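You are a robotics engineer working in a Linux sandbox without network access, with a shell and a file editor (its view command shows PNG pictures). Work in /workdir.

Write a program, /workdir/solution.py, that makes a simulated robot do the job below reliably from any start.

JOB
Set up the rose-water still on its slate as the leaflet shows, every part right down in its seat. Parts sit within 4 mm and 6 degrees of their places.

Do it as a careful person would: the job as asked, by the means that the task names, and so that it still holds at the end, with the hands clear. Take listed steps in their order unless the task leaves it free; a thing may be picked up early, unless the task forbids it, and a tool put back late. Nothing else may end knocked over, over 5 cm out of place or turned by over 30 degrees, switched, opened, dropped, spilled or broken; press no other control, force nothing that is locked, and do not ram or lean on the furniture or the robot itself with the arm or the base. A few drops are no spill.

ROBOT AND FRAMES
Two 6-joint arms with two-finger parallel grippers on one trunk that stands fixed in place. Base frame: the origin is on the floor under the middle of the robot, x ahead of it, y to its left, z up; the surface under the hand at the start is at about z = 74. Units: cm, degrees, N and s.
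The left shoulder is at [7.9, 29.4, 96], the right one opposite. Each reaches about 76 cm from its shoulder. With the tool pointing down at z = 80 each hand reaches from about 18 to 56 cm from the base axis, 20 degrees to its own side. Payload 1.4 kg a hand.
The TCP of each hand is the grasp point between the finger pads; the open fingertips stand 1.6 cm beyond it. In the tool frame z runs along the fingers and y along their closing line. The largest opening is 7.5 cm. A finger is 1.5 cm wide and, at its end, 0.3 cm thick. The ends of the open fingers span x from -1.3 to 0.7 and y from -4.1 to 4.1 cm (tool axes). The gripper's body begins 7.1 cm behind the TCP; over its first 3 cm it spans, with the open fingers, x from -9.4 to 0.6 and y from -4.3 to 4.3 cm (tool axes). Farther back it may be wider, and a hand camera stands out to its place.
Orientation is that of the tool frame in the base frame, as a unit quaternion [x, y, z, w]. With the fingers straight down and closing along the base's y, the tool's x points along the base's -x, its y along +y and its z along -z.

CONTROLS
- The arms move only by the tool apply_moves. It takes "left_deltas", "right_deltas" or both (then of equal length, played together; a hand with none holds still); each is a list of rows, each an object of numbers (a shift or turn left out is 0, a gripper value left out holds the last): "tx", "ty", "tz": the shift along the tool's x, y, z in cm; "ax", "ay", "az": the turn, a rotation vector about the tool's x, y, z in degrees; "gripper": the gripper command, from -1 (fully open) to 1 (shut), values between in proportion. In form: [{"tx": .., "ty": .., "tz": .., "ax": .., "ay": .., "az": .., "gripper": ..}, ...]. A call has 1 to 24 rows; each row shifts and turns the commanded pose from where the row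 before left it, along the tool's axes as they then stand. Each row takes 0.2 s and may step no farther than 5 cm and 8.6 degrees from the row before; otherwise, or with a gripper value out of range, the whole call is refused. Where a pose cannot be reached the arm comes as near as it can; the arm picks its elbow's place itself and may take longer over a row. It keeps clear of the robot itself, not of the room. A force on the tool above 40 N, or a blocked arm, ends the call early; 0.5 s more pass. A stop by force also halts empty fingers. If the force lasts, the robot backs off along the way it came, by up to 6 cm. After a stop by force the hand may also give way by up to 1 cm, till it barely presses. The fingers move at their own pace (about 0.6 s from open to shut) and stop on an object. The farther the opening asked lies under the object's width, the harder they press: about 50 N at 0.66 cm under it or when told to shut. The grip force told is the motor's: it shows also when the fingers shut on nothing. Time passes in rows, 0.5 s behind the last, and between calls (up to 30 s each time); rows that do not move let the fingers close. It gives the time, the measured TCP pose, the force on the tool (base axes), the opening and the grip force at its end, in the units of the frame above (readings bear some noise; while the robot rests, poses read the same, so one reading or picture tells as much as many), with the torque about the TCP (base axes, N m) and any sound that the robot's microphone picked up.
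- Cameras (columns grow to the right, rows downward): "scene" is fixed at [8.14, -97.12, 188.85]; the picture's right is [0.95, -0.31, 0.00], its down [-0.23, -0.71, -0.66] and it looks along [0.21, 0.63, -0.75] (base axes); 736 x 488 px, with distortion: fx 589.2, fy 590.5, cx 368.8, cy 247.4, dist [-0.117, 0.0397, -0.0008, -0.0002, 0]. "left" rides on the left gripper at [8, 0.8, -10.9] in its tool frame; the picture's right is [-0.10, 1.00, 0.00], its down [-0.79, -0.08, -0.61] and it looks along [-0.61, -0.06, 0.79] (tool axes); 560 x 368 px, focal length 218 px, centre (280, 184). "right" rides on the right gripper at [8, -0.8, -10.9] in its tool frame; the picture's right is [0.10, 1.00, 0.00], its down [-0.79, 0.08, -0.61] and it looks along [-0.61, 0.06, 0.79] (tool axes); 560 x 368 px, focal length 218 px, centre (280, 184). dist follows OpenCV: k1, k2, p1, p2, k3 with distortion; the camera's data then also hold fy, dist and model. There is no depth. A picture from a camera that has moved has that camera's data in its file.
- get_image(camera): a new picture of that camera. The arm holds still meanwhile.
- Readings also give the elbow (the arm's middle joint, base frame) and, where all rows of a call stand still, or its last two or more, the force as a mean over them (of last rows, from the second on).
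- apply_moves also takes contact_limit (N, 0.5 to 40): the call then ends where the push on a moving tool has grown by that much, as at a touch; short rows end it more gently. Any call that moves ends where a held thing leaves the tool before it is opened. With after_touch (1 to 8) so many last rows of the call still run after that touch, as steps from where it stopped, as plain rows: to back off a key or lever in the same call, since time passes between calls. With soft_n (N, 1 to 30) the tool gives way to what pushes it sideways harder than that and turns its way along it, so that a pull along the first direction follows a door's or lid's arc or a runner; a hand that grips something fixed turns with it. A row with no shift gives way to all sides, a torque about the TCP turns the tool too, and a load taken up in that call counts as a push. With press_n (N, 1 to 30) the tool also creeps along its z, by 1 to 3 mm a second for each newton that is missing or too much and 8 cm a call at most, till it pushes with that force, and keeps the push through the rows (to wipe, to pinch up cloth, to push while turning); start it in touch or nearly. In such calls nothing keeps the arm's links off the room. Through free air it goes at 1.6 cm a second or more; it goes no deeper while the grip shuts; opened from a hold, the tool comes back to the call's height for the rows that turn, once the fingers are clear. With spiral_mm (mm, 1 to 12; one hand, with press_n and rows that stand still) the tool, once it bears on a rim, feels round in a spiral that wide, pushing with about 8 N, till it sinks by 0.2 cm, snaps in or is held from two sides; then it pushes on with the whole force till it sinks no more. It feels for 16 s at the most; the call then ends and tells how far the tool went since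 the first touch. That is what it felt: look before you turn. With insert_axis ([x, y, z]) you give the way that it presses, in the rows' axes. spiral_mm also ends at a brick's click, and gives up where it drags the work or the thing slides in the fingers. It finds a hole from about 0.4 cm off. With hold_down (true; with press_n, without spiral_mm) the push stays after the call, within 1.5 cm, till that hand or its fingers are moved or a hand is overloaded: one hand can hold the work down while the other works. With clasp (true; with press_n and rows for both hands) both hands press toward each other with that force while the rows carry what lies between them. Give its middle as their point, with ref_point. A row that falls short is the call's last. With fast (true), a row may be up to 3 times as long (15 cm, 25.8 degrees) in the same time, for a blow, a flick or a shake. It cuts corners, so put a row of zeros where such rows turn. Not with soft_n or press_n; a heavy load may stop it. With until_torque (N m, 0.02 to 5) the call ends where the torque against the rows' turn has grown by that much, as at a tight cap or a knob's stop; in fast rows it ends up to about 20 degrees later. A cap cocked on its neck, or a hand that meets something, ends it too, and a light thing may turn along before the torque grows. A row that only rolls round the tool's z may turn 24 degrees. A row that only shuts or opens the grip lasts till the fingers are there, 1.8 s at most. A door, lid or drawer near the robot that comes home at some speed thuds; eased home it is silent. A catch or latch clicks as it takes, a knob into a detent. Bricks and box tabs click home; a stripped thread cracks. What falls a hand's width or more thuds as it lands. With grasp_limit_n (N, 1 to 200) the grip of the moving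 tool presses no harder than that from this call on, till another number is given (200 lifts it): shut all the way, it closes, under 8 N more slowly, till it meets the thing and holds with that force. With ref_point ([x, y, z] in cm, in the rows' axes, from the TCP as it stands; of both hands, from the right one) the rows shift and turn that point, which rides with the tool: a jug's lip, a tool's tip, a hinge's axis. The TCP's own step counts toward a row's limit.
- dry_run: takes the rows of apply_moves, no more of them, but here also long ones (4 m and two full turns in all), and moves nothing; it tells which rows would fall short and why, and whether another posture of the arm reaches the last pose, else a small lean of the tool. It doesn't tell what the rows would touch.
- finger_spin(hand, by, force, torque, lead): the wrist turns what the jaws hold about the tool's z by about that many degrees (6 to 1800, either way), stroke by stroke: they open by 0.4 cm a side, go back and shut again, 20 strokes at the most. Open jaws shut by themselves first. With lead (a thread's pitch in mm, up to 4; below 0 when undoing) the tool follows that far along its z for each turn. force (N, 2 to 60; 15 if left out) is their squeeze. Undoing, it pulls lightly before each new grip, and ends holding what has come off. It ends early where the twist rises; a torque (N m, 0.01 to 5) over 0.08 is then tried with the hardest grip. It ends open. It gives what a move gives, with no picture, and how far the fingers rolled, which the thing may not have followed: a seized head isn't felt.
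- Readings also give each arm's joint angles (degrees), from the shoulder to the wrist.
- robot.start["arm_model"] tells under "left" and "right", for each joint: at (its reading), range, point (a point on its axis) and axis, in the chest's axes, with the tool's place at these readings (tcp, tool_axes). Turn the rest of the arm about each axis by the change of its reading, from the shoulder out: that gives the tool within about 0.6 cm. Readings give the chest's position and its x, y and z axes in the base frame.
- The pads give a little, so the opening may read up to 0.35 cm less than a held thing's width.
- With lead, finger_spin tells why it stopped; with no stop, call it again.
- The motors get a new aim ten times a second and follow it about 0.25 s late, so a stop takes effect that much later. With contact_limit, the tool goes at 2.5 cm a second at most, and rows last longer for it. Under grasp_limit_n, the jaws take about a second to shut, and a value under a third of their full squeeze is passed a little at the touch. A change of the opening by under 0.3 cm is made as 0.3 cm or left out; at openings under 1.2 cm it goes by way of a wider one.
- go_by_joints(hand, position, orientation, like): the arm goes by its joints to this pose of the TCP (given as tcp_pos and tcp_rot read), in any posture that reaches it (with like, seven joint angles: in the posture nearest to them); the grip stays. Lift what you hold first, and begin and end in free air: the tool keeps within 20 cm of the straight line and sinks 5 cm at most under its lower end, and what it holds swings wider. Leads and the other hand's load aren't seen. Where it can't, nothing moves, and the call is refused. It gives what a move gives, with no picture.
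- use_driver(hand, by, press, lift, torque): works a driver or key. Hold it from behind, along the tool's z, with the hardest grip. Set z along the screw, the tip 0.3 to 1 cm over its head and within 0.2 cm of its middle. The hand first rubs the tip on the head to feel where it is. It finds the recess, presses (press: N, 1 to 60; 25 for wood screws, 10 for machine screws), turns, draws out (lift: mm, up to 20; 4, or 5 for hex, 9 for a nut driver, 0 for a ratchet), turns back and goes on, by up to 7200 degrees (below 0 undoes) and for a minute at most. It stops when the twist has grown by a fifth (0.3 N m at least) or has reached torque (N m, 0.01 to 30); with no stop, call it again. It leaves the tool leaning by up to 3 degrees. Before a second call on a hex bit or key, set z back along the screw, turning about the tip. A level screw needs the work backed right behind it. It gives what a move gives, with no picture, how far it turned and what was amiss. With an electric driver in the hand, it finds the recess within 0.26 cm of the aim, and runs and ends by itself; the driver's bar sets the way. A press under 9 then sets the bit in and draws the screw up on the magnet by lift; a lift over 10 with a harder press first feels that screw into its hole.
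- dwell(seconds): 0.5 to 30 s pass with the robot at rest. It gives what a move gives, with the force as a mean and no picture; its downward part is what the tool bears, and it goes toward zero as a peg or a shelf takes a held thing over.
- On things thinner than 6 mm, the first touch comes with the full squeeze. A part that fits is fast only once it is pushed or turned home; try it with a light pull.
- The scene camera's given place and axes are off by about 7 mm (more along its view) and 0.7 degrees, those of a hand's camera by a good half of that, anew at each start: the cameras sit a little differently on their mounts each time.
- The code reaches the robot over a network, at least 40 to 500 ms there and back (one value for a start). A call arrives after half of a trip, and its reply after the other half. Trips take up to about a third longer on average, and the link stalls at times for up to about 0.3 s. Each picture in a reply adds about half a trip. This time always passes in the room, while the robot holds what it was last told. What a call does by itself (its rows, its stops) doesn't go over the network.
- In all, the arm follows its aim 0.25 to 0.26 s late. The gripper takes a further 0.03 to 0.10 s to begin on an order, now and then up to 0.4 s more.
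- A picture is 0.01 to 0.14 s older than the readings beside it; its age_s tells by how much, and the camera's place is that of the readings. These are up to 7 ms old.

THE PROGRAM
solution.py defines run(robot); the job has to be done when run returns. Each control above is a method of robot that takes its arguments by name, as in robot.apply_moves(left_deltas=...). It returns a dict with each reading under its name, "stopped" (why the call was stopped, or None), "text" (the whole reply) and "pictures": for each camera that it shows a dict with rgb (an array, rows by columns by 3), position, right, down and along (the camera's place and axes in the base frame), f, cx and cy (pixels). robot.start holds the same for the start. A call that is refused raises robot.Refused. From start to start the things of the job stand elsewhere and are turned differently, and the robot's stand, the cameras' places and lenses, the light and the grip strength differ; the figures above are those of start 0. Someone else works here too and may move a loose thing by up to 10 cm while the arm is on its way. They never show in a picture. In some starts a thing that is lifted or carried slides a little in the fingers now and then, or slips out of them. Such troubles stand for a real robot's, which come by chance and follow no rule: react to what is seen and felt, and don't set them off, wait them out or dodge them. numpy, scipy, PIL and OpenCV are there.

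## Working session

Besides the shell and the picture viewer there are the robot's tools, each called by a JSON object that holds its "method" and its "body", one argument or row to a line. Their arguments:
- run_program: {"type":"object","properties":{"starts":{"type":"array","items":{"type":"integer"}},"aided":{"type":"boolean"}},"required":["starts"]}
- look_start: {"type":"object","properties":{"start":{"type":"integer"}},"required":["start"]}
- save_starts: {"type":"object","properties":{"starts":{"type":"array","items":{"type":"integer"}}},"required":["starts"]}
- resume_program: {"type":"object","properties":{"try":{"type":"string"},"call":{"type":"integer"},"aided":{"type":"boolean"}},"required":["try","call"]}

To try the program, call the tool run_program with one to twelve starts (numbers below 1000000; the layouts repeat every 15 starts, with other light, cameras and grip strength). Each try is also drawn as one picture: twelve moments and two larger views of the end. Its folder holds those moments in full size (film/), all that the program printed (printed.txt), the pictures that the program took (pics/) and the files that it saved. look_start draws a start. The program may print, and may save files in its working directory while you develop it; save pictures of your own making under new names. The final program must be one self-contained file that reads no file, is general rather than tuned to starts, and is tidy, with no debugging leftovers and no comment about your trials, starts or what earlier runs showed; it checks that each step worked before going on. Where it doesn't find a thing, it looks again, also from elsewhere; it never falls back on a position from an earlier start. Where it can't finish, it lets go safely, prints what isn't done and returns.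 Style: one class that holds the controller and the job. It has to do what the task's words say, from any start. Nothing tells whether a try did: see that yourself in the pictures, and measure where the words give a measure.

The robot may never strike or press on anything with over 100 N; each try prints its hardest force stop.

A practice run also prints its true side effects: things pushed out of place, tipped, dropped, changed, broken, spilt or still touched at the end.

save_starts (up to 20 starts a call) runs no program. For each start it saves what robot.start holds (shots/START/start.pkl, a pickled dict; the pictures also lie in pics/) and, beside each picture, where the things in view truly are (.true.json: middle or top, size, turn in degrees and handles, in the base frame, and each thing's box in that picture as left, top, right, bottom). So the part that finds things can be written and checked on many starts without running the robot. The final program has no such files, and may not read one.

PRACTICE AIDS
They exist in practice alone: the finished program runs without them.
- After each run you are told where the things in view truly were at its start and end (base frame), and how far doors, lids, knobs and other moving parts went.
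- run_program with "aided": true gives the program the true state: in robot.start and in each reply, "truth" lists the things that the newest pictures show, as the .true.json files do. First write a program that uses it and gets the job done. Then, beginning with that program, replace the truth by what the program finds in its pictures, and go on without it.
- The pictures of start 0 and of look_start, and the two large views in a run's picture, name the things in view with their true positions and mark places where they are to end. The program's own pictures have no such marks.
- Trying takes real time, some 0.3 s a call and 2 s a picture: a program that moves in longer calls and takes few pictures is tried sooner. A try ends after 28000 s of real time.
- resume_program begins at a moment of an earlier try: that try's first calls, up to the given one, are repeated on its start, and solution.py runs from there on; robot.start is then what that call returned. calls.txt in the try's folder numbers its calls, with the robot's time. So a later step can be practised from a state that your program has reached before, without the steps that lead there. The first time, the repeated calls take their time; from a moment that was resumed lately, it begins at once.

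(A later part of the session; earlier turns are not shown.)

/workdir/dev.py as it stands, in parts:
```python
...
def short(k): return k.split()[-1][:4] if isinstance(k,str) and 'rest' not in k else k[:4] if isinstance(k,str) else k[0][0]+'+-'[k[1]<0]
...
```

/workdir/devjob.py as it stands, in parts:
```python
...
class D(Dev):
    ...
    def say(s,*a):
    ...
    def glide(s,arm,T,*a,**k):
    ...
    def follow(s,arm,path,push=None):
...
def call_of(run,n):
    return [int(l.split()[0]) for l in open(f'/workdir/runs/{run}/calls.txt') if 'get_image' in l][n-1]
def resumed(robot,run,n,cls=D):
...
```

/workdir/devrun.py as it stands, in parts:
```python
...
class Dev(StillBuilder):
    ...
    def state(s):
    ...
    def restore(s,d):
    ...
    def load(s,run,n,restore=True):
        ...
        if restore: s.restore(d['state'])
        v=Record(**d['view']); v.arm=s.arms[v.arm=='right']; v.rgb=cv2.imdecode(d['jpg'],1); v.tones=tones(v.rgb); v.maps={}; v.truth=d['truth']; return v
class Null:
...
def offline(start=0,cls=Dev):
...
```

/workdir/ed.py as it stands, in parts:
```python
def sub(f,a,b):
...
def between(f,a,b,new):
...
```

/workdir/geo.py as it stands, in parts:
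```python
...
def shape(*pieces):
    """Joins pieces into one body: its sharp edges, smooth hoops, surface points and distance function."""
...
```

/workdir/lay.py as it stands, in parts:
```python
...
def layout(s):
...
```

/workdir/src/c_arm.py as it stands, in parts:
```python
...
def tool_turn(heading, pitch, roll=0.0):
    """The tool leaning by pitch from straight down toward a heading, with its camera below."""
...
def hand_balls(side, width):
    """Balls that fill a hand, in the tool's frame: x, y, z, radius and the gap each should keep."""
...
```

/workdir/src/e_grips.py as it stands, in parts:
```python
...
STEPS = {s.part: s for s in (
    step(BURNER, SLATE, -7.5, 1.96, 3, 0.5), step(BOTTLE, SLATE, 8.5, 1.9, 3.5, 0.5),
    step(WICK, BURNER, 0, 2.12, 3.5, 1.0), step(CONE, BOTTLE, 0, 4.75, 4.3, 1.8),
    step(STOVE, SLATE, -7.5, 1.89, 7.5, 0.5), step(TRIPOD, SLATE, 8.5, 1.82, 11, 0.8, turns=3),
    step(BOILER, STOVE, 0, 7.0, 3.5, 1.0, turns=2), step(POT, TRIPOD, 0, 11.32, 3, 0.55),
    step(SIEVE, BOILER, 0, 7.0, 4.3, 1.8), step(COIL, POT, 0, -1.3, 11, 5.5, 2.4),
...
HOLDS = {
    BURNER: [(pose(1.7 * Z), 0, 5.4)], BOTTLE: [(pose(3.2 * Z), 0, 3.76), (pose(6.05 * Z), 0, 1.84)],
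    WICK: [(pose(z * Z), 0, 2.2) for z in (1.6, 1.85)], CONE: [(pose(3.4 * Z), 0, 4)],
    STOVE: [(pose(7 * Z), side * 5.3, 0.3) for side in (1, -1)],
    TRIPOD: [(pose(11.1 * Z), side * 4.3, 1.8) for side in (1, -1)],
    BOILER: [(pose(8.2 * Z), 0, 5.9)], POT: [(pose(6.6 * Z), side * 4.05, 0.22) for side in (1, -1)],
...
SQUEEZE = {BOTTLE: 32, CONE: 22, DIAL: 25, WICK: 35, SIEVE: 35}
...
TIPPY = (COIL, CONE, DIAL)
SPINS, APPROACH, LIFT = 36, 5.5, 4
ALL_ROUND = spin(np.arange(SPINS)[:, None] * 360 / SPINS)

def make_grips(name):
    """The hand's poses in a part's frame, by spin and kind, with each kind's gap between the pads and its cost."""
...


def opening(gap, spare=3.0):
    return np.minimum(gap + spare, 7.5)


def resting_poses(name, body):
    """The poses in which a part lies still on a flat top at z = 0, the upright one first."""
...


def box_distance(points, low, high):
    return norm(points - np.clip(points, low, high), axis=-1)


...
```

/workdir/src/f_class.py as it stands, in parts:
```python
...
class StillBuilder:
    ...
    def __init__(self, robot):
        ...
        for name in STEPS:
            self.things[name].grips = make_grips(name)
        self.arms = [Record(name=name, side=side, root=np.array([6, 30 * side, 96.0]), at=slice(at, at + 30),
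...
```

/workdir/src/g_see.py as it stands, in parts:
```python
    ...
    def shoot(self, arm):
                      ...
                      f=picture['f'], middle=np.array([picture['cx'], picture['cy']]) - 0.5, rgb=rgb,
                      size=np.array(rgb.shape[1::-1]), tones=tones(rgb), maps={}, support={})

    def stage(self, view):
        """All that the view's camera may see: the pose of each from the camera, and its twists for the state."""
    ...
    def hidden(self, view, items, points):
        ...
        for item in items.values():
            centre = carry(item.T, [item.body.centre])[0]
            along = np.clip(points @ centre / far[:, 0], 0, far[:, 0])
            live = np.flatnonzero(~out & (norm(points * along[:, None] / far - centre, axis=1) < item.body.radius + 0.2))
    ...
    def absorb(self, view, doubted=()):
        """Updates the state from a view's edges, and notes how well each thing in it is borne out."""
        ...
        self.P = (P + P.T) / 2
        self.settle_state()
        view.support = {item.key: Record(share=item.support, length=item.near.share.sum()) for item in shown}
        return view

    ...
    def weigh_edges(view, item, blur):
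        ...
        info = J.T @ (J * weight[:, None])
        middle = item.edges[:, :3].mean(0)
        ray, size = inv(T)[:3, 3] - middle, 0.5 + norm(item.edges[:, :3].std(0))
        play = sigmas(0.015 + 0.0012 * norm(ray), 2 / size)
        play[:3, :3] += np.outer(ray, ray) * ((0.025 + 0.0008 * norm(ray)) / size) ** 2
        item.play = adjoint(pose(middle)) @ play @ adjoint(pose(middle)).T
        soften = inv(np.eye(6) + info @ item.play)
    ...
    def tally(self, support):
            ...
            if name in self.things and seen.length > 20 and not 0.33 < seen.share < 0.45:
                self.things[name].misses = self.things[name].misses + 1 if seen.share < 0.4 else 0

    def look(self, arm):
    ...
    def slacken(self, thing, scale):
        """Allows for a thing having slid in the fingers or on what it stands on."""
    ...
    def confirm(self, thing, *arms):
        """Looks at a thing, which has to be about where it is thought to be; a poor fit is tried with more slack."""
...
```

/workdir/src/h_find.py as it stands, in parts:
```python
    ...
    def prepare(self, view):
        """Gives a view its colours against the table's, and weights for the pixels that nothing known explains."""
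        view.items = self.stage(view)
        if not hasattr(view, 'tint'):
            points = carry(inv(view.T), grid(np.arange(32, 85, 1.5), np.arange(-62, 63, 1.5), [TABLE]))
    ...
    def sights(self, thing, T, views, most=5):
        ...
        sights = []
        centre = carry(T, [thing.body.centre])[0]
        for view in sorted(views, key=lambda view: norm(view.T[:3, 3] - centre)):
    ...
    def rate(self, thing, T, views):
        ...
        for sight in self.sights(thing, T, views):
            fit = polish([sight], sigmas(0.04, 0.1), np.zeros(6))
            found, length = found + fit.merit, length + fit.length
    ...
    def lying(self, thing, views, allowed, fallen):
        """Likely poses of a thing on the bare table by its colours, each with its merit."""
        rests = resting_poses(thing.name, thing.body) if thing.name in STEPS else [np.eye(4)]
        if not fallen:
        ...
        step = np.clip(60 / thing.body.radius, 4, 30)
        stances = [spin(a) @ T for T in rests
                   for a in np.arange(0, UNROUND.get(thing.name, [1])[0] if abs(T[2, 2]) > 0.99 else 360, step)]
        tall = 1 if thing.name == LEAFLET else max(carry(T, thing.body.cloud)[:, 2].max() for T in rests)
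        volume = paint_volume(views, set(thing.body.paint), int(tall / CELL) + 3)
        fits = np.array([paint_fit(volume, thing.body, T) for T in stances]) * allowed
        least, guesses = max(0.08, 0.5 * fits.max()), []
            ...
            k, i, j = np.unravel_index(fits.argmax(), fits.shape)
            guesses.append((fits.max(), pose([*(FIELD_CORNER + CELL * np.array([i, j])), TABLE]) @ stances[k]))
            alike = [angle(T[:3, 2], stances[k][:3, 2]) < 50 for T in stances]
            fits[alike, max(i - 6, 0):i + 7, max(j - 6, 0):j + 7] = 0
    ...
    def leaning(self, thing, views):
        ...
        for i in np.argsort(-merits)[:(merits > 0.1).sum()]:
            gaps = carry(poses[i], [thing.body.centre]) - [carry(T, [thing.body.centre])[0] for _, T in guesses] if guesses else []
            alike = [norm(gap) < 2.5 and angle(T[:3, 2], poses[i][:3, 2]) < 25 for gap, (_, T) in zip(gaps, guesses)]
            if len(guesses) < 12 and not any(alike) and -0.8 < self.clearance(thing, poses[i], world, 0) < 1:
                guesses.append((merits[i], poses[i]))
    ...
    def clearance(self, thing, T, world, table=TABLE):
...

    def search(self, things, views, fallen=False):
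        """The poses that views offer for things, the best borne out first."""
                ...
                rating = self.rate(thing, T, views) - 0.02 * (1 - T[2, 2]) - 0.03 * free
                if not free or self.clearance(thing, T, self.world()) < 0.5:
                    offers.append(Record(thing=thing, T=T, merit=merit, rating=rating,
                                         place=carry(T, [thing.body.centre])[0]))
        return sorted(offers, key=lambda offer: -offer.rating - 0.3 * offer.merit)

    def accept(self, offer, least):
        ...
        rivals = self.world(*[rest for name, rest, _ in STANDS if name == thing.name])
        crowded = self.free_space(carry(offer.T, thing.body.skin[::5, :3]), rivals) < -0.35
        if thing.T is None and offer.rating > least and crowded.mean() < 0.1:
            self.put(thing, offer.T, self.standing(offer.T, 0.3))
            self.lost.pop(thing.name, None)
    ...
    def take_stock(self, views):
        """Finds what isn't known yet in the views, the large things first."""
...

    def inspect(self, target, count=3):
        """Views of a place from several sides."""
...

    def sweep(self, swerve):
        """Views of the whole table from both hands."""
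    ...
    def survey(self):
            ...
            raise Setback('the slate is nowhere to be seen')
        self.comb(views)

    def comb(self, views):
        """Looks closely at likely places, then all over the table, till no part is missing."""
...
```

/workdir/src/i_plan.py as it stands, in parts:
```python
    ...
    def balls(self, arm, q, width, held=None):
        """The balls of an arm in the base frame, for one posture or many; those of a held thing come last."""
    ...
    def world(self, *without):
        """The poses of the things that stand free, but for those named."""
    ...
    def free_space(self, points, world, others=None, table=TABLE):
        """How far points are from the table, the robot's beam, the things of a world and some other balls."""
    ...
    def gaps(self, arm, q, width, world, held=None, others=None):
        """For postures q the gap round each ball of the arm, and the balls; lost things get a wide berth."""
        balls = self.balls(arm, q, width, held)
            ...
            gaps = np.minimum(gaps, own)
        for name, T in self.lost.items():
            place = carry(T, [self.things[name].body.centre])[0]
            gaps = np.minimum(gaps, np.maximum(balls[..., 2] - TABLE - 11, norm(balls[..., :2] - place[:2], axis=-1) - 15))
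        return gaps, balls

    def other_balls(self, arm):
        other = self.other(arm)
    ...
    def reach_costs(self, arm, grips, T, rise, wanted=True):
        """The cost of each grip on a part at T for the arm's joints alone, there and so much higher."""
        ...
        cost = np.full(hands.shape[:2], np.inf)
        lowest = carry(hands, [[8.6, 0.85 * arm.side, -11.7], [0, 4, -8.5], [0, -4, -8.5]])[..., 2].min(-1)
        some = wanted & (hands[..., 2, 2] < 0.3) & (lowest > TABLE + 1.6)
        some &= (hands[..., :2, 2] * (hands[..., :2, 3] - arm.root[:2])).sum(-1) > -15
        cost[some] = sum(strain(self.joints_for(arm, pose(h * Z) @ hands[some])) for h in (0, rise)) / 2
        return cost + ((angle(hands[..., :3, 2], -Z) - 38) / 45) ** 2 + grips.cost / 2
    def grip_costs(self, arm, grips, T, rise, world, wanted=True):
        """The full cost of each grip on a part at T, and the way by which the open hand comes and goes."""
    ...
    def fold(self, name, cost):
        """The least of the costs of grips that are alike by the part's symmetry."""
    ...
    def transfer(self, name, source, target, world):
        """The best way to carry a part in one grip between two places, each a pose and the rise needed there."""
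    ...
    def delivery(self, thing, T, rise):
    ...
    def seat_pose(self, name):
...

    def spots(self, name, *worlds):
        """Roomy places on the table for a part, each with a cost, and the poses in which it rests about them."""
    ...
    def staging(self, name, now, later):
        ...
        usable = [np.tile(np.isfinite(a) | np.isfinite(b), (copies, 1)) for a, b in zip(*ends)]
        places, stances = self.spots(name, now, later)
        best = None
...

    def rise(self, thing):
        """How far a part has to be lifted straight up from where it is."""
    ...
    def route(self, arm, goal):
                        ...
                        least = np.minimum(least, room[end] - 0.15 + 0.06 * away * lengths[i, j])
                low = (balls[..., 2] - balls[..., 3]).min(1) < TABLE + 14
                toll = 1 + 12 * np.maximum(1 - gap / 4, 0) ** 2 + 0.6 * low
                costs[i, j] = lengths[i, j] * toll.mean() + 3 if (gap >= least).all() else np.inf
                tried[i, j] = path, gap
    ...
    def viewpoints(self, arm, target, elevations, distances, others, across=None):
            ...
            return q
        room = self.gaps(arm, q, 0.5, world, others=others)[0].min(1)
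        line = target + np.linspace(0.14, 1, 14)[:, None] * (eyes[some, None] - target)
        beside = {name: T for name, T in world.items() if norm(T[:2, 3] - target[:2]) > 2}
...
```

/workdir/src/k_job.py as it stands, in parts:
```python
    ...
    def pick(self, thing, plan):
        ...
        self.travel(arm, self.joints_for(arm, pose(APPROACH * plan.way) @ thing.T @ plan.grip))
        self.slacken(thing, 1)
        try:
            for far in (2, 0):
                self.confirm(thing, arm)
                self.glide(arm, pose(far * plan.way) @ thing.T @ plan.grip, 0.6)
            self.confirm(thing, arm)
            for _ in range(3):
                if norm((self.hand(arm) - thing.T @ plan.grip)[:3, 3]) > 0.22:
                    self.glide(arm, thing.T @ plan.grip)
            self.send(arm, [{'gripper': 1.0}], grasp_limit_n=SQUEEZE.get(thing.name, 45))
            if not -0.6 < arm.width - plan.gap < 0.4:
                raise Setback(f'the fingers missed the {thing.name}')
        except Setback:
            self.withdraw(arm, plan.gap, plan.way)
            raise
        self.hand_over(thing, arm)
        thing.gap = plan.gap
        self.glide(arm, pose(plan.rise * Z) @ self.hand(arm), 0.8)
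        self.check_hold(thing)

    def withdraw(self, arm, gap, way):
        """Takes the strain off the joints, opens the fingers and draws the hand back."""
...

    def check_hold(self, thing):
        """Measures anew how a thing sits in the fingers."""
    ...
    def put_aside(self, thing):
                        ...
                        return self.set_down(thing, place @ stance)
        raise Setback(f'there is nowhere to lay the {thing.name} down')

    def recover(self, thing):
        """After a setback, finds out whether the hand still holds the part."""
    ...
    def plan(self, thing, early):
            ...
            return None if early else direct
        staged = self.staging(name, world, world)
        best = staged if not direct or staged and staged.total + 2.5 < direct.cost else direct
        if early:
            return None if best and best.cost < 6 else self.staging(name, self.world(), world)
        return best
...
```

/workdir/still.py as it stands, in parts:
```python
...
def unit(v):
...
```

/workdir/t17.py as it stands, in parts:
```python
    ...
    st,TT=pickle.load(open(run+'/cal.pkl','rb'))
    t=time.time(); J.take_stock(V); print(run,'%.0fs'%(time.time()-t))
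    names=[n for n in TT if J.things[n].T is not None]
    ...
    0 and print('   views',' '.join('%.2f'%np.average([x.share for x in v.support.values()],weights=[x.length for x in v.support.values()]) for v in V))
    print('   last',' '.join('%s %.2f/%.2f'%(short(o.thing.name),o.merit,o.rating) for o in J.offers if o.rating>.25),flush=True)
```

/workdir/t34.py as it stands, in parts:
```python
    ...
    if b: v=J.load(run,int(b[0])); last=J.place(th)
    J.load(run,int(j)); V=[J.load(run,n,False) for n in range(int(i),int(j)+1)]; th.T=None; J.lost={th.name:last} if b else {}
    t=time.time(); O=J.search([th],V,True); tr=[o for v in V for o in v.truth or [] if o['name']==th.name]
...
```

```bash
cd /workdir && cat > /tmp/e.py <<'EOF'
import sys; sys.path.insert(0,'/workdir')
from ed import *
sub('g_see.py',"tones=tones(rgb), maps={}, support={})","tones=tones(rgb), maps={}, support={}, wander=0)")
sub('g_see.py',"""        self.settle_state()
        view.support""","""        self.settle_state()
        view.wander = self.x[view.arm.at][WANDER].copy()
        view.support""")
sub('g_see.py',"""                self.things[name].misses = self.things[name].misses + 1 if seen.share < 0.4 else 0""",
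"""                plain = seen.share < 0.2 and seen.length > 50
                self.things[name].misses = self.things[name].misses + 1 + plain if seen.share < 0.4 else 0""")
sub('h_find.py',"""        view.items = self.stage(view)
""","""        kept, self.x = self.x, self.x.copy()
        self.x[view.arm.at][WANDER] = view.wander
        view.items, self.x = self.stage(view), kept
""")
sub('h_find.py',"""            fit = polish([sight], sigmas(0.04, 0.1), np.zeros(6))""","""            fit = polish([sight], sigmas(0.003 * norm(sight[1][:3, 3]), 0.1), np.zeros(6))""")
sub('h_find.py',"""                if not free or self.clearance(thing, T, self.world()) < 0.5:
                    offers.append(Record(thing=thing, T=T, merit=merit, rating=rating,
                                         place=carry(T, [thing.body.centre])[0]))
""","""                if not free or self.clearance(thing, T, self.world()) < 0.5:
                    offers.append(Record(thing=thing, T=T, merit=merit, rating=rating, place=middle(thing, T)))
""")
between('h_find.py','        crowded = self','            self.put(thing, offer.T','''        if thing.T is None and offer.rating > least and self.clearance(thing, offer.T, rivals) > -0.6:
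''')
between('h_find.py','            gaps = carry(poses[i]','            if len(guesses) < 12','''            alike = [norm(middle(thing, T) - middle(thing, poses[i])) < 2.5 and angle(T[:3, 2], poses[i][:3, 2]) < 25
                     for _, T in guesses]
''')
sub('h_find.py',"centre = carry(T, [thing.body.centre])[0]","centre = middle(thing, T)")
sub('e_grips.py','def opening(','''def middle(thing, T):
    return carry(T, [thing.body.centre])[0]


def opening(''')
sub('g_see.py',"""            centre = carry(item.T, [item.body.centre])[0]
            along""","""            centre = middle(item, item.T)
            along""")
sub('g_see.py',"""            centre = carry(item.T, [item.body.centre])[0]
            aside""","""            centre = middle(item, item.T)
            aside""")
sub('g_see.py',"""        middle = item.edges[:, :3].mean(0)
        ray, size = inv(T)[:3, 3] - middle,""","""        centre = item.edges[:, :3].mean(0)
        ray, size = inv(T)[:3, 3] - centre,""")
sub('g_see.py',"adjoint(pose(middle)) @ play @ adjoint(pose(middle)).T","adjoint(pose(centre)) @ play @ adjoint(pose(centre)).T")
between('h_find.py','    def inspect','    def sweep','''    def inspect(self, target, count, elevations, distances):
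        """Views of a place from several sides."""
        views = []
        for arm in sorted((arm for arm in self.arms if not arm.held), key=lambda arm: norm(arm.root - target)):
            if len(views) < count:
                self.park(self.other(arm))
                self.open_to(arm, 0.4)
                for q in self.viewpoints(arm, target, elevations, distances, self.other_balls(arm))[:60]:
                    eye = (self.posture(arm, q)[0] @ arm.mount)[:3, 3]
                    if len(views) < count and all(angle(eye - target, view.T[:3, 3] - target) > 20 for view in views):
                        path = self.route(arm, q)
                        if path is not None:
                            self.follow(arm, path)
                            views.append(self.look(arm))
        return views

    def missing(self):
        return [thing for name, thing in self.things.items() if thing.T is None and (name in STEPS or name in self.lost)]

    def strays(self):
        """The loose things that pictures have failed to show in their places."""
        return [thing for name, thing in self.things.items()
                if thing.T is not None and thing.misses > 1 and not thing.holder and name not in self.seated + [SLATE]]

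''')
between('h_find.py','        self.comb(views)\n\n    def comb','','''        self.comb(views, [])

    def comb(self, views, places):
        """Looks round some places, then all over the table, and closely at what is likely, till nothing is missing."""
        tried = []
        for place in places + [None] + list(grid([72, 45], [-30, 30, 0, -55, 55], [TABLE])):
            if not self.missing():
                return
            if place is not None:
                views += self.inspect(np.r_[place[:2], TABLE + 2], 4, [58, 45, 70], [30, 36, 44])
            elif places:
                views += self.sweep(0)
            for again in (True, True, False):
                offers = self.search(self.missing(), views, fallen=True)
                for offer in offers:
                    self.accept(offer, 0.44 if any(norm(offer.place - near) < 4 for near in tried) else 0.58)
                likely = [offer.place for offer in offers if offer.thing.T is None and offer.rating > 0.34
                          and all(norm(offer.place - near) > 4 for near in tried)]
                if not (likely and again):
                    break
                tried.append(likely[0])
                views += self.inspect(likely[0], 3, [50, 35, 65, 80], [19, 23, 28, 36])

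    def lose(self, thing):
        self.lost[thing.name], thing.T = thing.T, None

    def find_lost(self):
        """Looks for the things that aren't where they were, once they have had time to come to rest."""
        for _ in range(3):
            for thing in self.strays():
                self.lose(thing)
            if self.lost:
                self.robot.dwell(seconds=10)
                places = np.array([middle(self.things[name], T) for name, T in self.lost.items()])
                self.comb([], list(places[spread(places * [1, 1, 0], 15)]))
            if self.lost:
                raise Setback(f'the {" and the ".join(self.lost)} can\\'t be found')

''')
between('i_plan.py','        for name, T in self.lost.items():','        return gaps, balls','')
sub('i_plan.py','and the balls; lost things get a wide berth.','and the balls.')
sub('i_plan.py','''    def other_balls(''','''    def headroom(self):
        """The height up to which a missing thing may reach."""
        return TABLE + max([min(2 * thing.body.radius + 1, 12) for thing in self.missing()], default=0)

    def other_balls(''')
sub('i_plan.py','''                low = (balls[..., 2] - balls[..., 3]).min(1) < TABLE + 14
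                toll = 1 + 12 * np.maximum(1 - gap / 4, 0) ** 2 + 0.6 * low
''','''                low = (balls[..., 2] - balls[..., 3]).min(1)
                toll = 1 + 12 * np.maximum(1 - gap / 4, 0) ** 2 + 0.6 * (low < TABLE + 14) + 8 * (low < self.headroom())
''')
sub('i_plan.py','''        room = self.gaps(arm, q, 0.5, world, others=others)[0].min(1)
''','''        gaps, balls = self.gaps(arm, q, 0.5, world, others=others)
        room = np.where(balls[..., 2] > self.headroom(), gaps, 0).min(1)
''')
between('k_job.py','        self.slacken(thing, 1)\n        try:','        self.hand_over(thing, arm)','''        self.slacken(thing, 1)
        start = self.hand(arm)
        try:
            for far in (2, 0, 0, 0):
                self.confirm(thing, arm)
                for stray in self.strays():
                    raise Setback(f'the {stray.name} isn\\'t where it was')
                if norm((self.hand(arm) - thing.T @ plan.grip)[:3, 3]) < 0.25:
                    break
                self.glide(arm, pose(far * plan.way) @ thing.T @ plan.grip, 0.6)
            self.send(arm, [{'gripper': 1.0}], grasp_limit_n=SQUEEZE.get(thing.name, 45))
            if not -0.6 < arm.width - plan.gap < 0.4:
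                thing.misses = 2
                raise Setback(f'the fingers missed the {thing.name}')
        except Setback:
            self.withdraw(arm, plan.gap, start)
            raise
''')
between('k_job.py','    def withdraw','    def check_hold','''    def withdraw(self, arm, gap, T):
        """Takes the strain off the joints, opens the fingers and draws the hand back to the pose T."""
        self.drive(arm, [arm.q - np.clip(arm.q - arm.aim, arm.lag @ [1, -0.5], arm.lag @ [1, 0.5])])
        self.open_to(arm, opening(gap))
        self.glide(arm, T, 0.7)

    def release(self, thing, way):
        arm = thing.holder
        self.hand_over(thing, None)
        self.withdraw(arm, thing.gap, pose(APPROACH * way) @ self.hand(arm))

''')
f='/workdir/devjob.py'
between(f,'    def search(s','    def recover','''    def search(s,th,views,fallen=False):
        O=super().search(th,views,fallen)
        if fallen: s.say('SEARCH',[short(t.name) for t in th],*['%s%s t%d %.2f/%.2f'%(short(o.thing.name),o.place.round(1),angle(o.T[:3,2],Z),o.merit,o.rating) for o in O[:4]])
        return O
    def accept(s,o,least):
        was=o.thing.T; super().accept(o,least)
        if was is None and o.thing.T is not None and s.inland is not None and least!=.4: t=s.truth.get(o.thing.name,{}); s.say('FOUND',o.thing.name,o.place,'%d'%angle(o.T[:3,2],Z),'%.2f'%o.rating,'true',t.get('centre'),t.get('tilt'))
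''')
sub('/workdir/devrun.py',"v.maps={}; v.truth","v.maps={}; v.wander=0; v.truth")
sub('/workdir/t34.py',"th.T=None; J.lost","th.T=None; [J.absorb(v) for v in V]; J.lost")
sub('/workdir/t17.py',"""    print('   last',' '.join('%s %.2f/%.2f'%(short(o.thing.name),o.merit,o.rating) for o in J.offers if o.rating>.25),flush=True)""","""    print('   accepted',*R,flush=True)""")
sub('/workdir/t17.py',"    t=time.time(); J.take_stock(V)","""    R=[]
    def acc(o,l,f=J.accept):
        was=o.thing.T; f(o,l)
        if (was is None and o.rating<.56 and o.rating>.33) or (o.rating>.45 and angle(o.T[:3,2],o.thing.T[:3,2])>20): R.append('%s%s%.2f'%(short(o.thing.name),'=' if o.thing.T is o.T else '!',o.rating))
    J.accept=acc
    t=time.time(); J.take_stock(V)""")
EOF
python3 /tmp/e.py; python3 build.py; (python3 t17.py runs/008_start2 runs/008_start5 runs/009_start11 runs/009_start13 > o1.txt 2>&1;  python3 t34.py 020_20:219:222:hold:218 020_20:39:42:burn:38 >> o1.txt 2>&1 ) & python3 t17.py runs/009_start19 runs/009_start27 runs/009_start3 runs/009_start8 > o2.txt 2>&1; wait; cat o1.txt o2.txt | cut -c1-200
```

```text
runs/008_start2 88s
   shift (0.5-0.6j) boil 0.13 helm 0.12 cone 0.13 ther 0.25 MISSING []
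   accepted bott=0.52 ther=0.51 cone=0.52 hold=0.46
runs/008_start5 81s
   shift (-0.48+0.53j) burn 0.13 helm 0.13 MISSING []
   accepted boil=0.55 bott=0.51 cone=0.55 ther=0.51 hold=0.51
runs/009_start11 92s
   shift (0.09+0.11j) boil 0.17 helm 0.22 bott 0.15 cone 0.23 trip 0.16 coil 0.17 ther 0.18 MISSING []
   accepted coil=0.54 bott=0.47 colu=0.54 siev=0.55 cone=0.54 hold=0.45 ther=0.43
runs/009_start13 87s
   shift (-0.89+0.6j) trip 0.16 coil 0.33 MISSING []
   accepted trip=0.53 pot=0.56 coil=0.45 bott=0.42 ther=0.50 hold=0.43
020_20:219:222:hold:218 6s true ([54.3, -2.6, 79.9], 24) 27
    [53.66 -2.03 79.89] tilt 26 merit 0.30 rating 0.52
    [53.66 -2.03 79.89] tilt 26 merit 0.30 rating 0.52
    [53.65 -2.03 79.88] tilt 25 merit 0.30 rating 0.52
    [53.65 -2.03 79.88] tilt 25 merit 0.30 rating 0.52
    [53.66 -2.04 79.88] tilt 25 merit 0.30 rating 0.52
020_20:39:42:burn:38 4s true ([33.9, 28.3, 75.6], 0) 14
    [33.1  28.87 75.74] tilt 0 merit 0.67 rating 0.58
    [33.09 28.86 74.75] tilt 178 merit 0.55 rating 0.59
    [33.1  28.87 75.74] tilt 0 merit 0.30 rating 0.55
    [33.1  28.87 75.74] tilt 0 merit 0.30 rating 0.55
    [33.1  28.87 75.74] tilt 0 merit 0.30 rating 0.55
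runs/009_start19 90s
   shift (0.82-0.18j) cone 0.28 MISSING []
   accepted bott=0.54 hold=0.51 ther=0.50
runs/009_start27 85s
   shift (0.15-0.21j)  MISSING []
   accepted bott=0.50 colu=0.55 hold=0.51
runs/009_start3 89s
   shift (-1.03-0.31j) cone 0.13 coil 0.17 step 0.13 dril 0.14 MISSING []
   accepted bott=0.49 coil=0.50 ther=0.51 hold=0.48 cone=0.50
runs/009_start8 92s
   shift (0.58+0.14j) helm 0.13 coil 0.17 dril 0.15 MISSING ['steel drip cone', 'wick holder']
   accepted bott=0.52 ther=0.53 hold!0.38 hold!0.38
```

```bash
cd /workdir; cat lay.py t26.py; python3 - <<'EOF'
from devrun import *
J=offline(0)
for n in STEPS: print(short(n),[(int(angle(T[:3,2],Z)),round(T[2,3],1)) for T in resting_poses(n,J.things[n].body)],J.things[n].grips.T.shape[:2])
EOF
```

```text
"offline builder with the things of a layout at their true places"
from devrun import *
def layout(s):
    J=offline(s); R={int(r.split('start')[1])%15:r for r in glob.glob('/workdir/runs/*') if os.path.exists(r+'/found.pkl')}
    if s in R:
        J.restore(pickle.load(open(R[s]+'/found.pkl','rb'))); J.x[:60]=0; return J
    TT=truths(s)
    if SLATE not in TT: return None
    for n,o in TT.items(): J.put(J.things[n],truth_pose(o),sigmas(.05,.1))
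    S=J.things[SLATE].T; J.put(J.things[LEAFLET],pose([S[0,3]+18,S[1,3],74],turn(Z,-93)),sigmas(.05,.1))
    if DRILLED not in TT and WICK in TT: J.put(J.things[DRILLED],truth_pose(TT[WICK])@pose([9.75,0,-2.4]),sigmas(.05,.1))
    J.inland=np.minimum(np.minimum(CELLS[:,0]-S[0,3]+26.5,68-abs(CELLS[:,1]-S[1,3])),20).clip(0)
    return J
from lay import *
f=lambda p,T:'%s%.1f/%d z%.1f'%(p.arm.name[0],p.cost,angle((T@p.grip)[:3,2],-Z),p.grip[2,3])
s=int(sys.argv[1]); J=layout(s); rng=np.random.default_rng(0); th=J.things[COLUMN]; th.T=truth_pose(truths(s)[COLUMN]); P0=block_diag(*ARM_ERRORS*2)
for k in range(8):
    J.x[:60]=rng.normal(size=60)*np.sqrt(np.diag(P0))*.8; t=time.time()
    J.seated=[]; W=J.world_before(COLUMN); p=J.transfer(COLUMN,(th.T,4),(J.seat_pose(COLUMN),4),W); o=f(p,th.T) if p else 'none'
    if not p or p.cost>6:
        p=J.staging(COLUMN,W,W); o+=' staged '+(f(p,th.T)+' %.1f'%p.total if p else 'none')
    print(s,k,o,J.x[12:15],'%.0fs'%(time.time()-t),flush=True)
burn [(0, np.float64(0.0)), (90, np.float64(2.7)), (180, np.float64(3.2))] (36, 135)
bott [(0, np.float64(0.0)), (180, np.float64(6.6)), (90, np.float64(1.9))] (36, 270)
hold [(0, np.float64(0.0)), (65, np.float64(0.6)), (126, np.float64(2.0))] (36, 270)
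cone [(0, np.float64(0.0)), (62, np.float64(0.4)), (180, np.float64(3.8))] (36, 135)
ring [(0, np.float64(0.0)), (89, np.float64(5.4)), (180, np.float64(8.0))] (36, 270)
trip [(0, np.float64(0.0)), (89, np.float64(5.0)), (180, np.float64(11.8))] (36, 270)
boil [(0, np.float64(0.0)), (62, np.float64(4.8)), (180, np.float64(8.8))] (36, 135)
pot [(0, np.float64(0.0)), (89, np.float64(4.1)), (180, np.float64(7.6))] (36, 270)
siev [(0, np.float64(0.0)), (180, np.float64(2.8)), (129, np.float64(2.2))] (36, 135)
coil [(0, np.float64(0.0)), (89, np.float64(3.6)), (48, np.float64(0.3)), (180, np.float64(11.8)), (124, np.float64(7.5))] (36, 270)
colu [(0, np.float64(0.0)), (180, np.float64(5.8)), (90, np.float64(3.1))] (36, 540)
helm [(0, np.float64(0.0)), (180, np.float64(6.8)), (125, np.float64(4.7)), (70, np.float64(2.6))] (36, 135)
pipe [(90, np.float64(0.8)), (90, np.float64(0.8))] (36, 405)
ther [(0, np.float64(0.0)), (50, np.float64(0.0)), (180, np.float64(3.1))] (36, 135)
```

```bash
cd /workdir && cat > /tmp/e.py <<'EOF'
import sys; sys.path.insert(0,'/workdir')
from ed import *
between('e_grips.py','def make_grips','def middle','''def make_grips(name, body):
    """The hand's poses in a part's frame, by spin and kind, with their costs and each kind's gap between the pads."""
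    pitches = np.arange(-172, 181, 8) if name in (PIPE, COIL) else np.r_[-170:-100:10, -100:100:5, 100:181:10]
    depths = [(0, 0, 0), (0, 0.6, 0.2), (0.25, 1.1, 0.7)] + [(0.3, 1.35, 2)] * (name == COLUMN)
    kinds = [(frame, pose(aside * Y, tool_turn(0, pitch)) @ pose([-x, 0, -z]), gap, cost)
             for frame, aside, gap in HOLDS[name] for pitch in pitches for x, z, cost in depths]
    frames, local, gaps, costs = map(np.array, zip(*kinds))
    hands, balls = frames @ ALL_ROUND @ local, np.array([hand_balls(0, opening(gap)) for gap in gaps])
    room = np.array([body.distance(carry(T, balls[..., :3]).reshape(-1, 3)).reshape(len(gaps), -1) for T in hands])
    clear = ((room - balls[..., 3]) / balls[..., 4]).min(-1) > 0.2
    some = clear.any(0)
    return Record(name=name, T=hands[:, some], gap=gaps[some], cost=np.where(clear, costs, np.inf)[:, some])


''')
sub('f_class.py','make_grips(name)','make_grips(name, self.things[name].body)')
between('e_grips.py','def resting_poses','def box_distance','''def resting_poses(name, body, doubt=0.0):
    """The poses in which a part lies still on a flat top at z = 0, with some doubt as to where its weight is."""
    if name == PIPE:
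        return [pose(0.8 * Z, turn(X, side)) for side in (90, -90)]
    r, z = np.hypot(*body.cloud[:, :2].T), body.cloud[:, 2]
    outlines = np.r_[np.c_[r, z], np.c_[-r, z]].round(2)
    hull, weight = ConvexHull(outlines), np.array([0, body.skin[:, 2].mean()])
    poses = {0: np.eye(4)}
    for (a, b), (nr, nz, offset) in zip(outlines[hull.simplices], hull.equations):
        if nr > -0.01 and -doubt < (weight - a) @ unit(b - a) < norm(b - a) + doubt and norm(b - a) > 1 - doubt:
            tilt = np.degrees(np.arctan2(abs(nr), -nz))
            poses.setdefault(round(tilt / 6), pose(-offset * Z, turn(Y, tilt)))
    return list(poses.values())


def stances(name, body):
    """The poses in which a part may be left on a flat top, each with its cost and whether it will stay so."""
    rests = [(T, 1.5 if T[2, 2] < 0.99 else 6 * (name in TIPPY), True) for T in resting_poses(name, body)
             if T[2, 2] > -0.99 and (T[2, 2] < 0.99 or name not in (COIL, DIAL))]
    if name == PIPE:
        for lean in (25, 45, 65, 115, 140):
            for R in turn(X, np.array([lean, -lean])) @ turn(Y, -17):
                rests.append((pose(-(body.cloud @ R[2]).min() * Z, R), abs(lean - 90) / 30, False))
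    return [(spin(a) @ pose(-carry(T, [body.centre])[0] * [1, 1, 0]) @ T, cost, steady) for T, cost, steady in rests
            for a in (np.arange(0, 360, 30) if T[2, 2] < 0.99 or STEPS[name].turns else [0])]


''')
sub('h_find.py','rests = resting_poses(thing.name, thing.body) if','rests = resting_poses(thing.name, thing.body, 0.3 * fallen) if')
sub('h_find.py','''        stances = [spin(a) @ T for T in rests
                   for a in''','''        poses = [spin(a) @ T for T in rests
                 for a in''')
sub('h_find.py','for T in stances]) * allowed','for T in poses]) * allowed')
sub('h_find.py','@ stances[k]))','@ poses[k]))')
sub('h_find.py','stances[k][:3, 2]) < 50 for T in stances]','poses[k][:3, 2]) < 50 for T in poses]')
between('i_plan.py','        lowest = carry(hands','        cost[some] = sum(strain','''        up, half = hands[..., 2, :], opening(grips.gap) / 2
        lowest = np.min([up @ [x, 0, z, 1] - abs(up[..., 1]) * y - room for x, y, z, room in (
            (8.6, 0, -11.7, 1.6), (0, 4, -8.5, 1.6), (0.6, half, 1.55, 0), (0, half, 1.55, 0), (0.7, half + 2.5, -6, 0))], 0)
        some = wanted & np.isfinite(grips.cost) & (up[..., 2] < 0.3) & (lowest > TABLE)
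        some &= (hands[..., :2, 2] * (hands[..., :2, 3] - arm.root[:2])).sum(-1) > -28
''')
between('i_plan.py','    def spots','    def rise','''    def spots(self, thing, *worlds):
        """Poses for leaving a part at roomy places on the table, each with a cost."""
        cells = CELLS[(self.inland > thing.body.radius + 4) & (CELLS[:, 0] < 64) & (CELLS[:, :2] % 2 == 0).all(1)]
        room = np.min([self.free_space(cells + h * Z, {k: T for k, T in world.items() if k != thing.name}, table=0)
                       for h in (1, 6, 11) for world in worlds], axis=0) - thing.body.radius
        costs = np.maximum(6 - room, 0) / 2 + norm(cells - self.place(thing)[:3, 3], axis=1) / 60
        order = [i for i in np.argsort(costs) if room[i] > 1.5]
        order = [order[k] for k in sorted(spread(cells[order], 8))[:24]]
        return [Record(T=pose(cells[i]) @ T, cost=2.5 + costs[i] + cost, steady=steady)
                for T, cost, steady in stances(thing.name, thing.body) for i in order]

    def staging(self, thing, now, later):
        """The best first move of a part, in the world now, on a way by up to three spots to its seat later."""
        def costs(T, rise, *worlds):
            each = [sum(self.grip_costs(arm, thing.grips, T, rise, world)[0] for world in worlds) / len(worlds)
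                    if worlds else self.reach_costs(arm, thing.grips, T, rise) + 1 for arm in self.arms]
            row = np.ravel([self.fold(thing.name, cost) for cost in each])
            return np.flatnonzero(np.isfinite(row)), row[np.isfinite(row)], len(row)

        def joined(holding):
            """For each spot the least sum of a grip's cost there and its given cost."""
            return np.array([(holding[grips] + cost).min(initial=np.inf) for grips, cost, _ in rows])

        def merged(rows, extras):
            """For each grip the least of its costs in some rows, each with an extra."""
            holding = np.full(rows[0][2], np.inf)
            for (grips, cost, _), extra in zip(rows, extras):
                holding[grips] = np.minimum(holding[grips], cost + extra)
            return holding

        source, spots = (thing.T, self.rise(thing)), self.spots(thing, now, later)
        first = merged([costs(*source, now)], [0])
        last = merged([costs(self.seat_pose(thing.name), STEPS[thing.name].clear, later)], [0])
        if not spots or np.isinf(first.min() + last.min()):
            return None
        rows, checked = [costs(spot.T, LIFT) for spot in spots], set()
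        tolls, steady, side = np.array([(spot.cost, spot.steady, spot.T[2, 1] > 0) for spot in spots]).T
        while len(checked) < 60:
            holding = last
            for _ in range(3):
                onward = np.where(steady, joined(holding), np.inf)
                fallen = [onward[side == k].min(initial=np.inf) + 4 for k in (0, 1)]
                onward = np.where(steady, onward, np.take(fallen, side.astype(int))) + tolls
                holding = np.minimum(last, merged(rows, onward))
            totals = joined(first) + onward
            if len(checked) > 12 and min(totals[list(checked)]) < totals.min() + 3:
                totals[[i not in checked for i in range(len(spots))]] = np.inf
            best = totals.argmin()
            if np.isinf(totals[best]):
                return None
            if best in checked:
                plan = self.transfer(thing.name, source, (spots[best].T, LIFT), now)
                plan.total, plan.staged = totals[best], True
                return plan
            rows[best] = costs(spots[best].T, LIFT, *([now] if later is now else [now, later]))
            checked.add(best)
        return None

''')
between('k_job.py','        places, stances = self.spots','        raise Setback(f\'there is nowhere','''        for spot in sorted(self.spots(thing, self.world()), key=lambda spot: spot.cost + 3 * (not spot.steady)):
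            if self.delivery(thing, spot.T, LIFT):
                return self.set_down(thing, spot.T)
''')
sub('k_job.py','self.staging(name, world, world)','self.staging(thing, world, world)')
sub('k_job.py','self.staging(name, self.world(), world)','self.staging(thing, self.world(), world)')
sub('k_job.py','staged.total + 2.5 < direct.cost','staged.total < direct.cost')
EOF
python3 /tmp/e.py; python3 build.py
cat > t35.py <<'EOF'
"planner on fallen parts: seed count parts..."
from lay import *
cv2.setNumThreads(1)
seed,count=map(int,sys.argv[1:3]); rng=np.random.default_rng(seed); W={s:layout(s) for s in (2,5,11)}; S={s:J.state() for s,J in W.items()}
for name in STEPS:
    if sys.argv[3:] and short(name) not in sys.argv[3:]: continue
    for R in resting_poses(name,W[2].things[name].body):
        if R[2,2]>.99: continue
        out=[]
        for k in range(count):
            s=rng.choice([2,5,11]); J=W[s]; J.restore(S[s]); th=J.things[name]; home=th.T[:3,3]; J.x[:60]=0
            for n in list(STEPS)[:list(STEPS).index(name)]: J.things[n].T=J.seat_pose(n); J.seated.append(n)
            while 1:
                T=pose(np.r_[home[:2]+rng.normal(size=2)*5,TABLE])@spin(rng.uniform(0,360))@pose(-middle(th,R)*[1,1,0])@R
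                if J.clearance(th,T,J.world(name),0)>.3 and 31<middle(th,T)[0]<78: break
            th.T=T; t=time.time(); o='%s'%middle(th,T)[:2].round().astype(int)+'h%d'%np.degrees(np.arctan2(T[1,2],T[0,2]))
            for st in range(5):
                p=J.plan(th,False)
                if not p: o+=' FAIL'; break
                o+=' %s%.0f'%(p.arm.name[0],p.cost)
                if not p.staged: break
                th.T=p.target[0]; o+='>%d'%angle(th.T[:3,2],Z)
                if name==PIPE and abs(th.T[2,1])<.99:
                    c=middle(th,th.T); R2=pose(R=turn(Z,np.degrees(np.arctan2(th.T[1,0],th.T[0,0])))@turn(X,90*np.sign(th.T[2,1]))); th.T=pose(np.r_[c[:2],74.8]-middle(th,R2)*[1,1,0])@R2
            else: o+=' LOOP'
            out.append(o+' %.0fs'%(time.time()-t))
        print(short(name),int(angle(R[:3,2],Z)),' | '.join(out),flush=True)
EOF
(timeout 560 python3 t35.py 1 2 burn bott hold cone ring trip boil > o1.txt 2>&1 &) ; timeout 560 python3 t35.py 1 2 pot siev coil colu helm pipe ther > o2.txt 2>&1; cat o1.txt o2.txt
```

```text
burn 90 [36 30]h-18 l1>90 l2 5s | [37 31]h-62 r5 0s
burn 180 [40  7]h-88 l3>90 l3 6s | [35 25]h-76 l3>90 l2 7s
bott 180 [ 42 -31]h145 r2>90 r2 11s | [ 36 -33]h-89 r2>90 r2 12s
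bott 90 [ 46 -27]h-13 r1>90 r2 8s | [ 41 -30]h41 r2 0s
hold 65 [ 59 -27]h-52 r6>65 r3 9s | [ 63 -27]h-29 FAIL 1s
hold 126 [61 -7]h38 FAIL 1s | [ 71 -12]h26 FAIL 1s
cone 62 [ 62 -43]h-120 r3 0s | [ 77 -30]h112 FAIL 1s
cone 180 [ 65 -42]h-75 FAIL 1s | [ 53 -34]h-29 FAIL 3s
ring 89 [62 32]h175 l4 0s | [70 38]h-177 l3 1s
ring 180 [66 12]h-170 FAIL 1s | [64 32]h144 l10>89 l5 5s
trip 89 [ 33 -37]h141 r4 0s | [ 36 -50]h-110 r2 1s
trip 180 [ 46 -43]h-21 r8>89 r2 14s | [ 52 -35]h-87 r8>89 r2 13s
boil 62 [46 42]h137 l2 1s | [54 43]h177 l3 0s
boil 180 [52 36]h159 FAIL 1s | [53 45]h6 FAIL 1s
pot 89 [ 38 -30]h-18 FAIL 1s | [ 39 -30]h-62 r2 0s
pot 180 [ 52 -33]h-88 FAIL 0s | [ 37 -35]h-76 FAIL 1s
siev 180 [54 13]h145 FAIL 1s | [48 12]h-89 FAIL 1s
siev 129 [58 18]h-13 FAIL 0s | [53 14]h41 l10>129 l7>129 FAIL 14s
coil 89 [ 75 -44]h165 r4 0s | [ 73 -41]h-53 r2>89 r2 18s
coil 48 [ 59 -66]h-176 r1 1s | [ 73 -41]h53 r3 0s
coil 180 [ 77 -40]h68 r2>89 r1 17s | [ 74 -13]h29 r2>89 r1 20s
coil 124 [ 64 -62]h169 r3>48 r0 17s | [72 -6]h142 r4>48 r0 14s
colu 180 [67 -1]h38 FAIL 3s | [59 30]h-98 l3>90 l2 22s
colu 90 [72  0]h-164 FAIL 4s | [68 -9]h92 FAIL 3s
helm 180 [37 40]h135 FAIL 1s | [36 47]h-98 FAIL 1s
helm 125 [45 38]h39 l3>70 l1 7s | [36 28]h113 l3 0s
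helm 70 [31 43]h-81 l1 1s | [42 14]h-145 l1 0s
```

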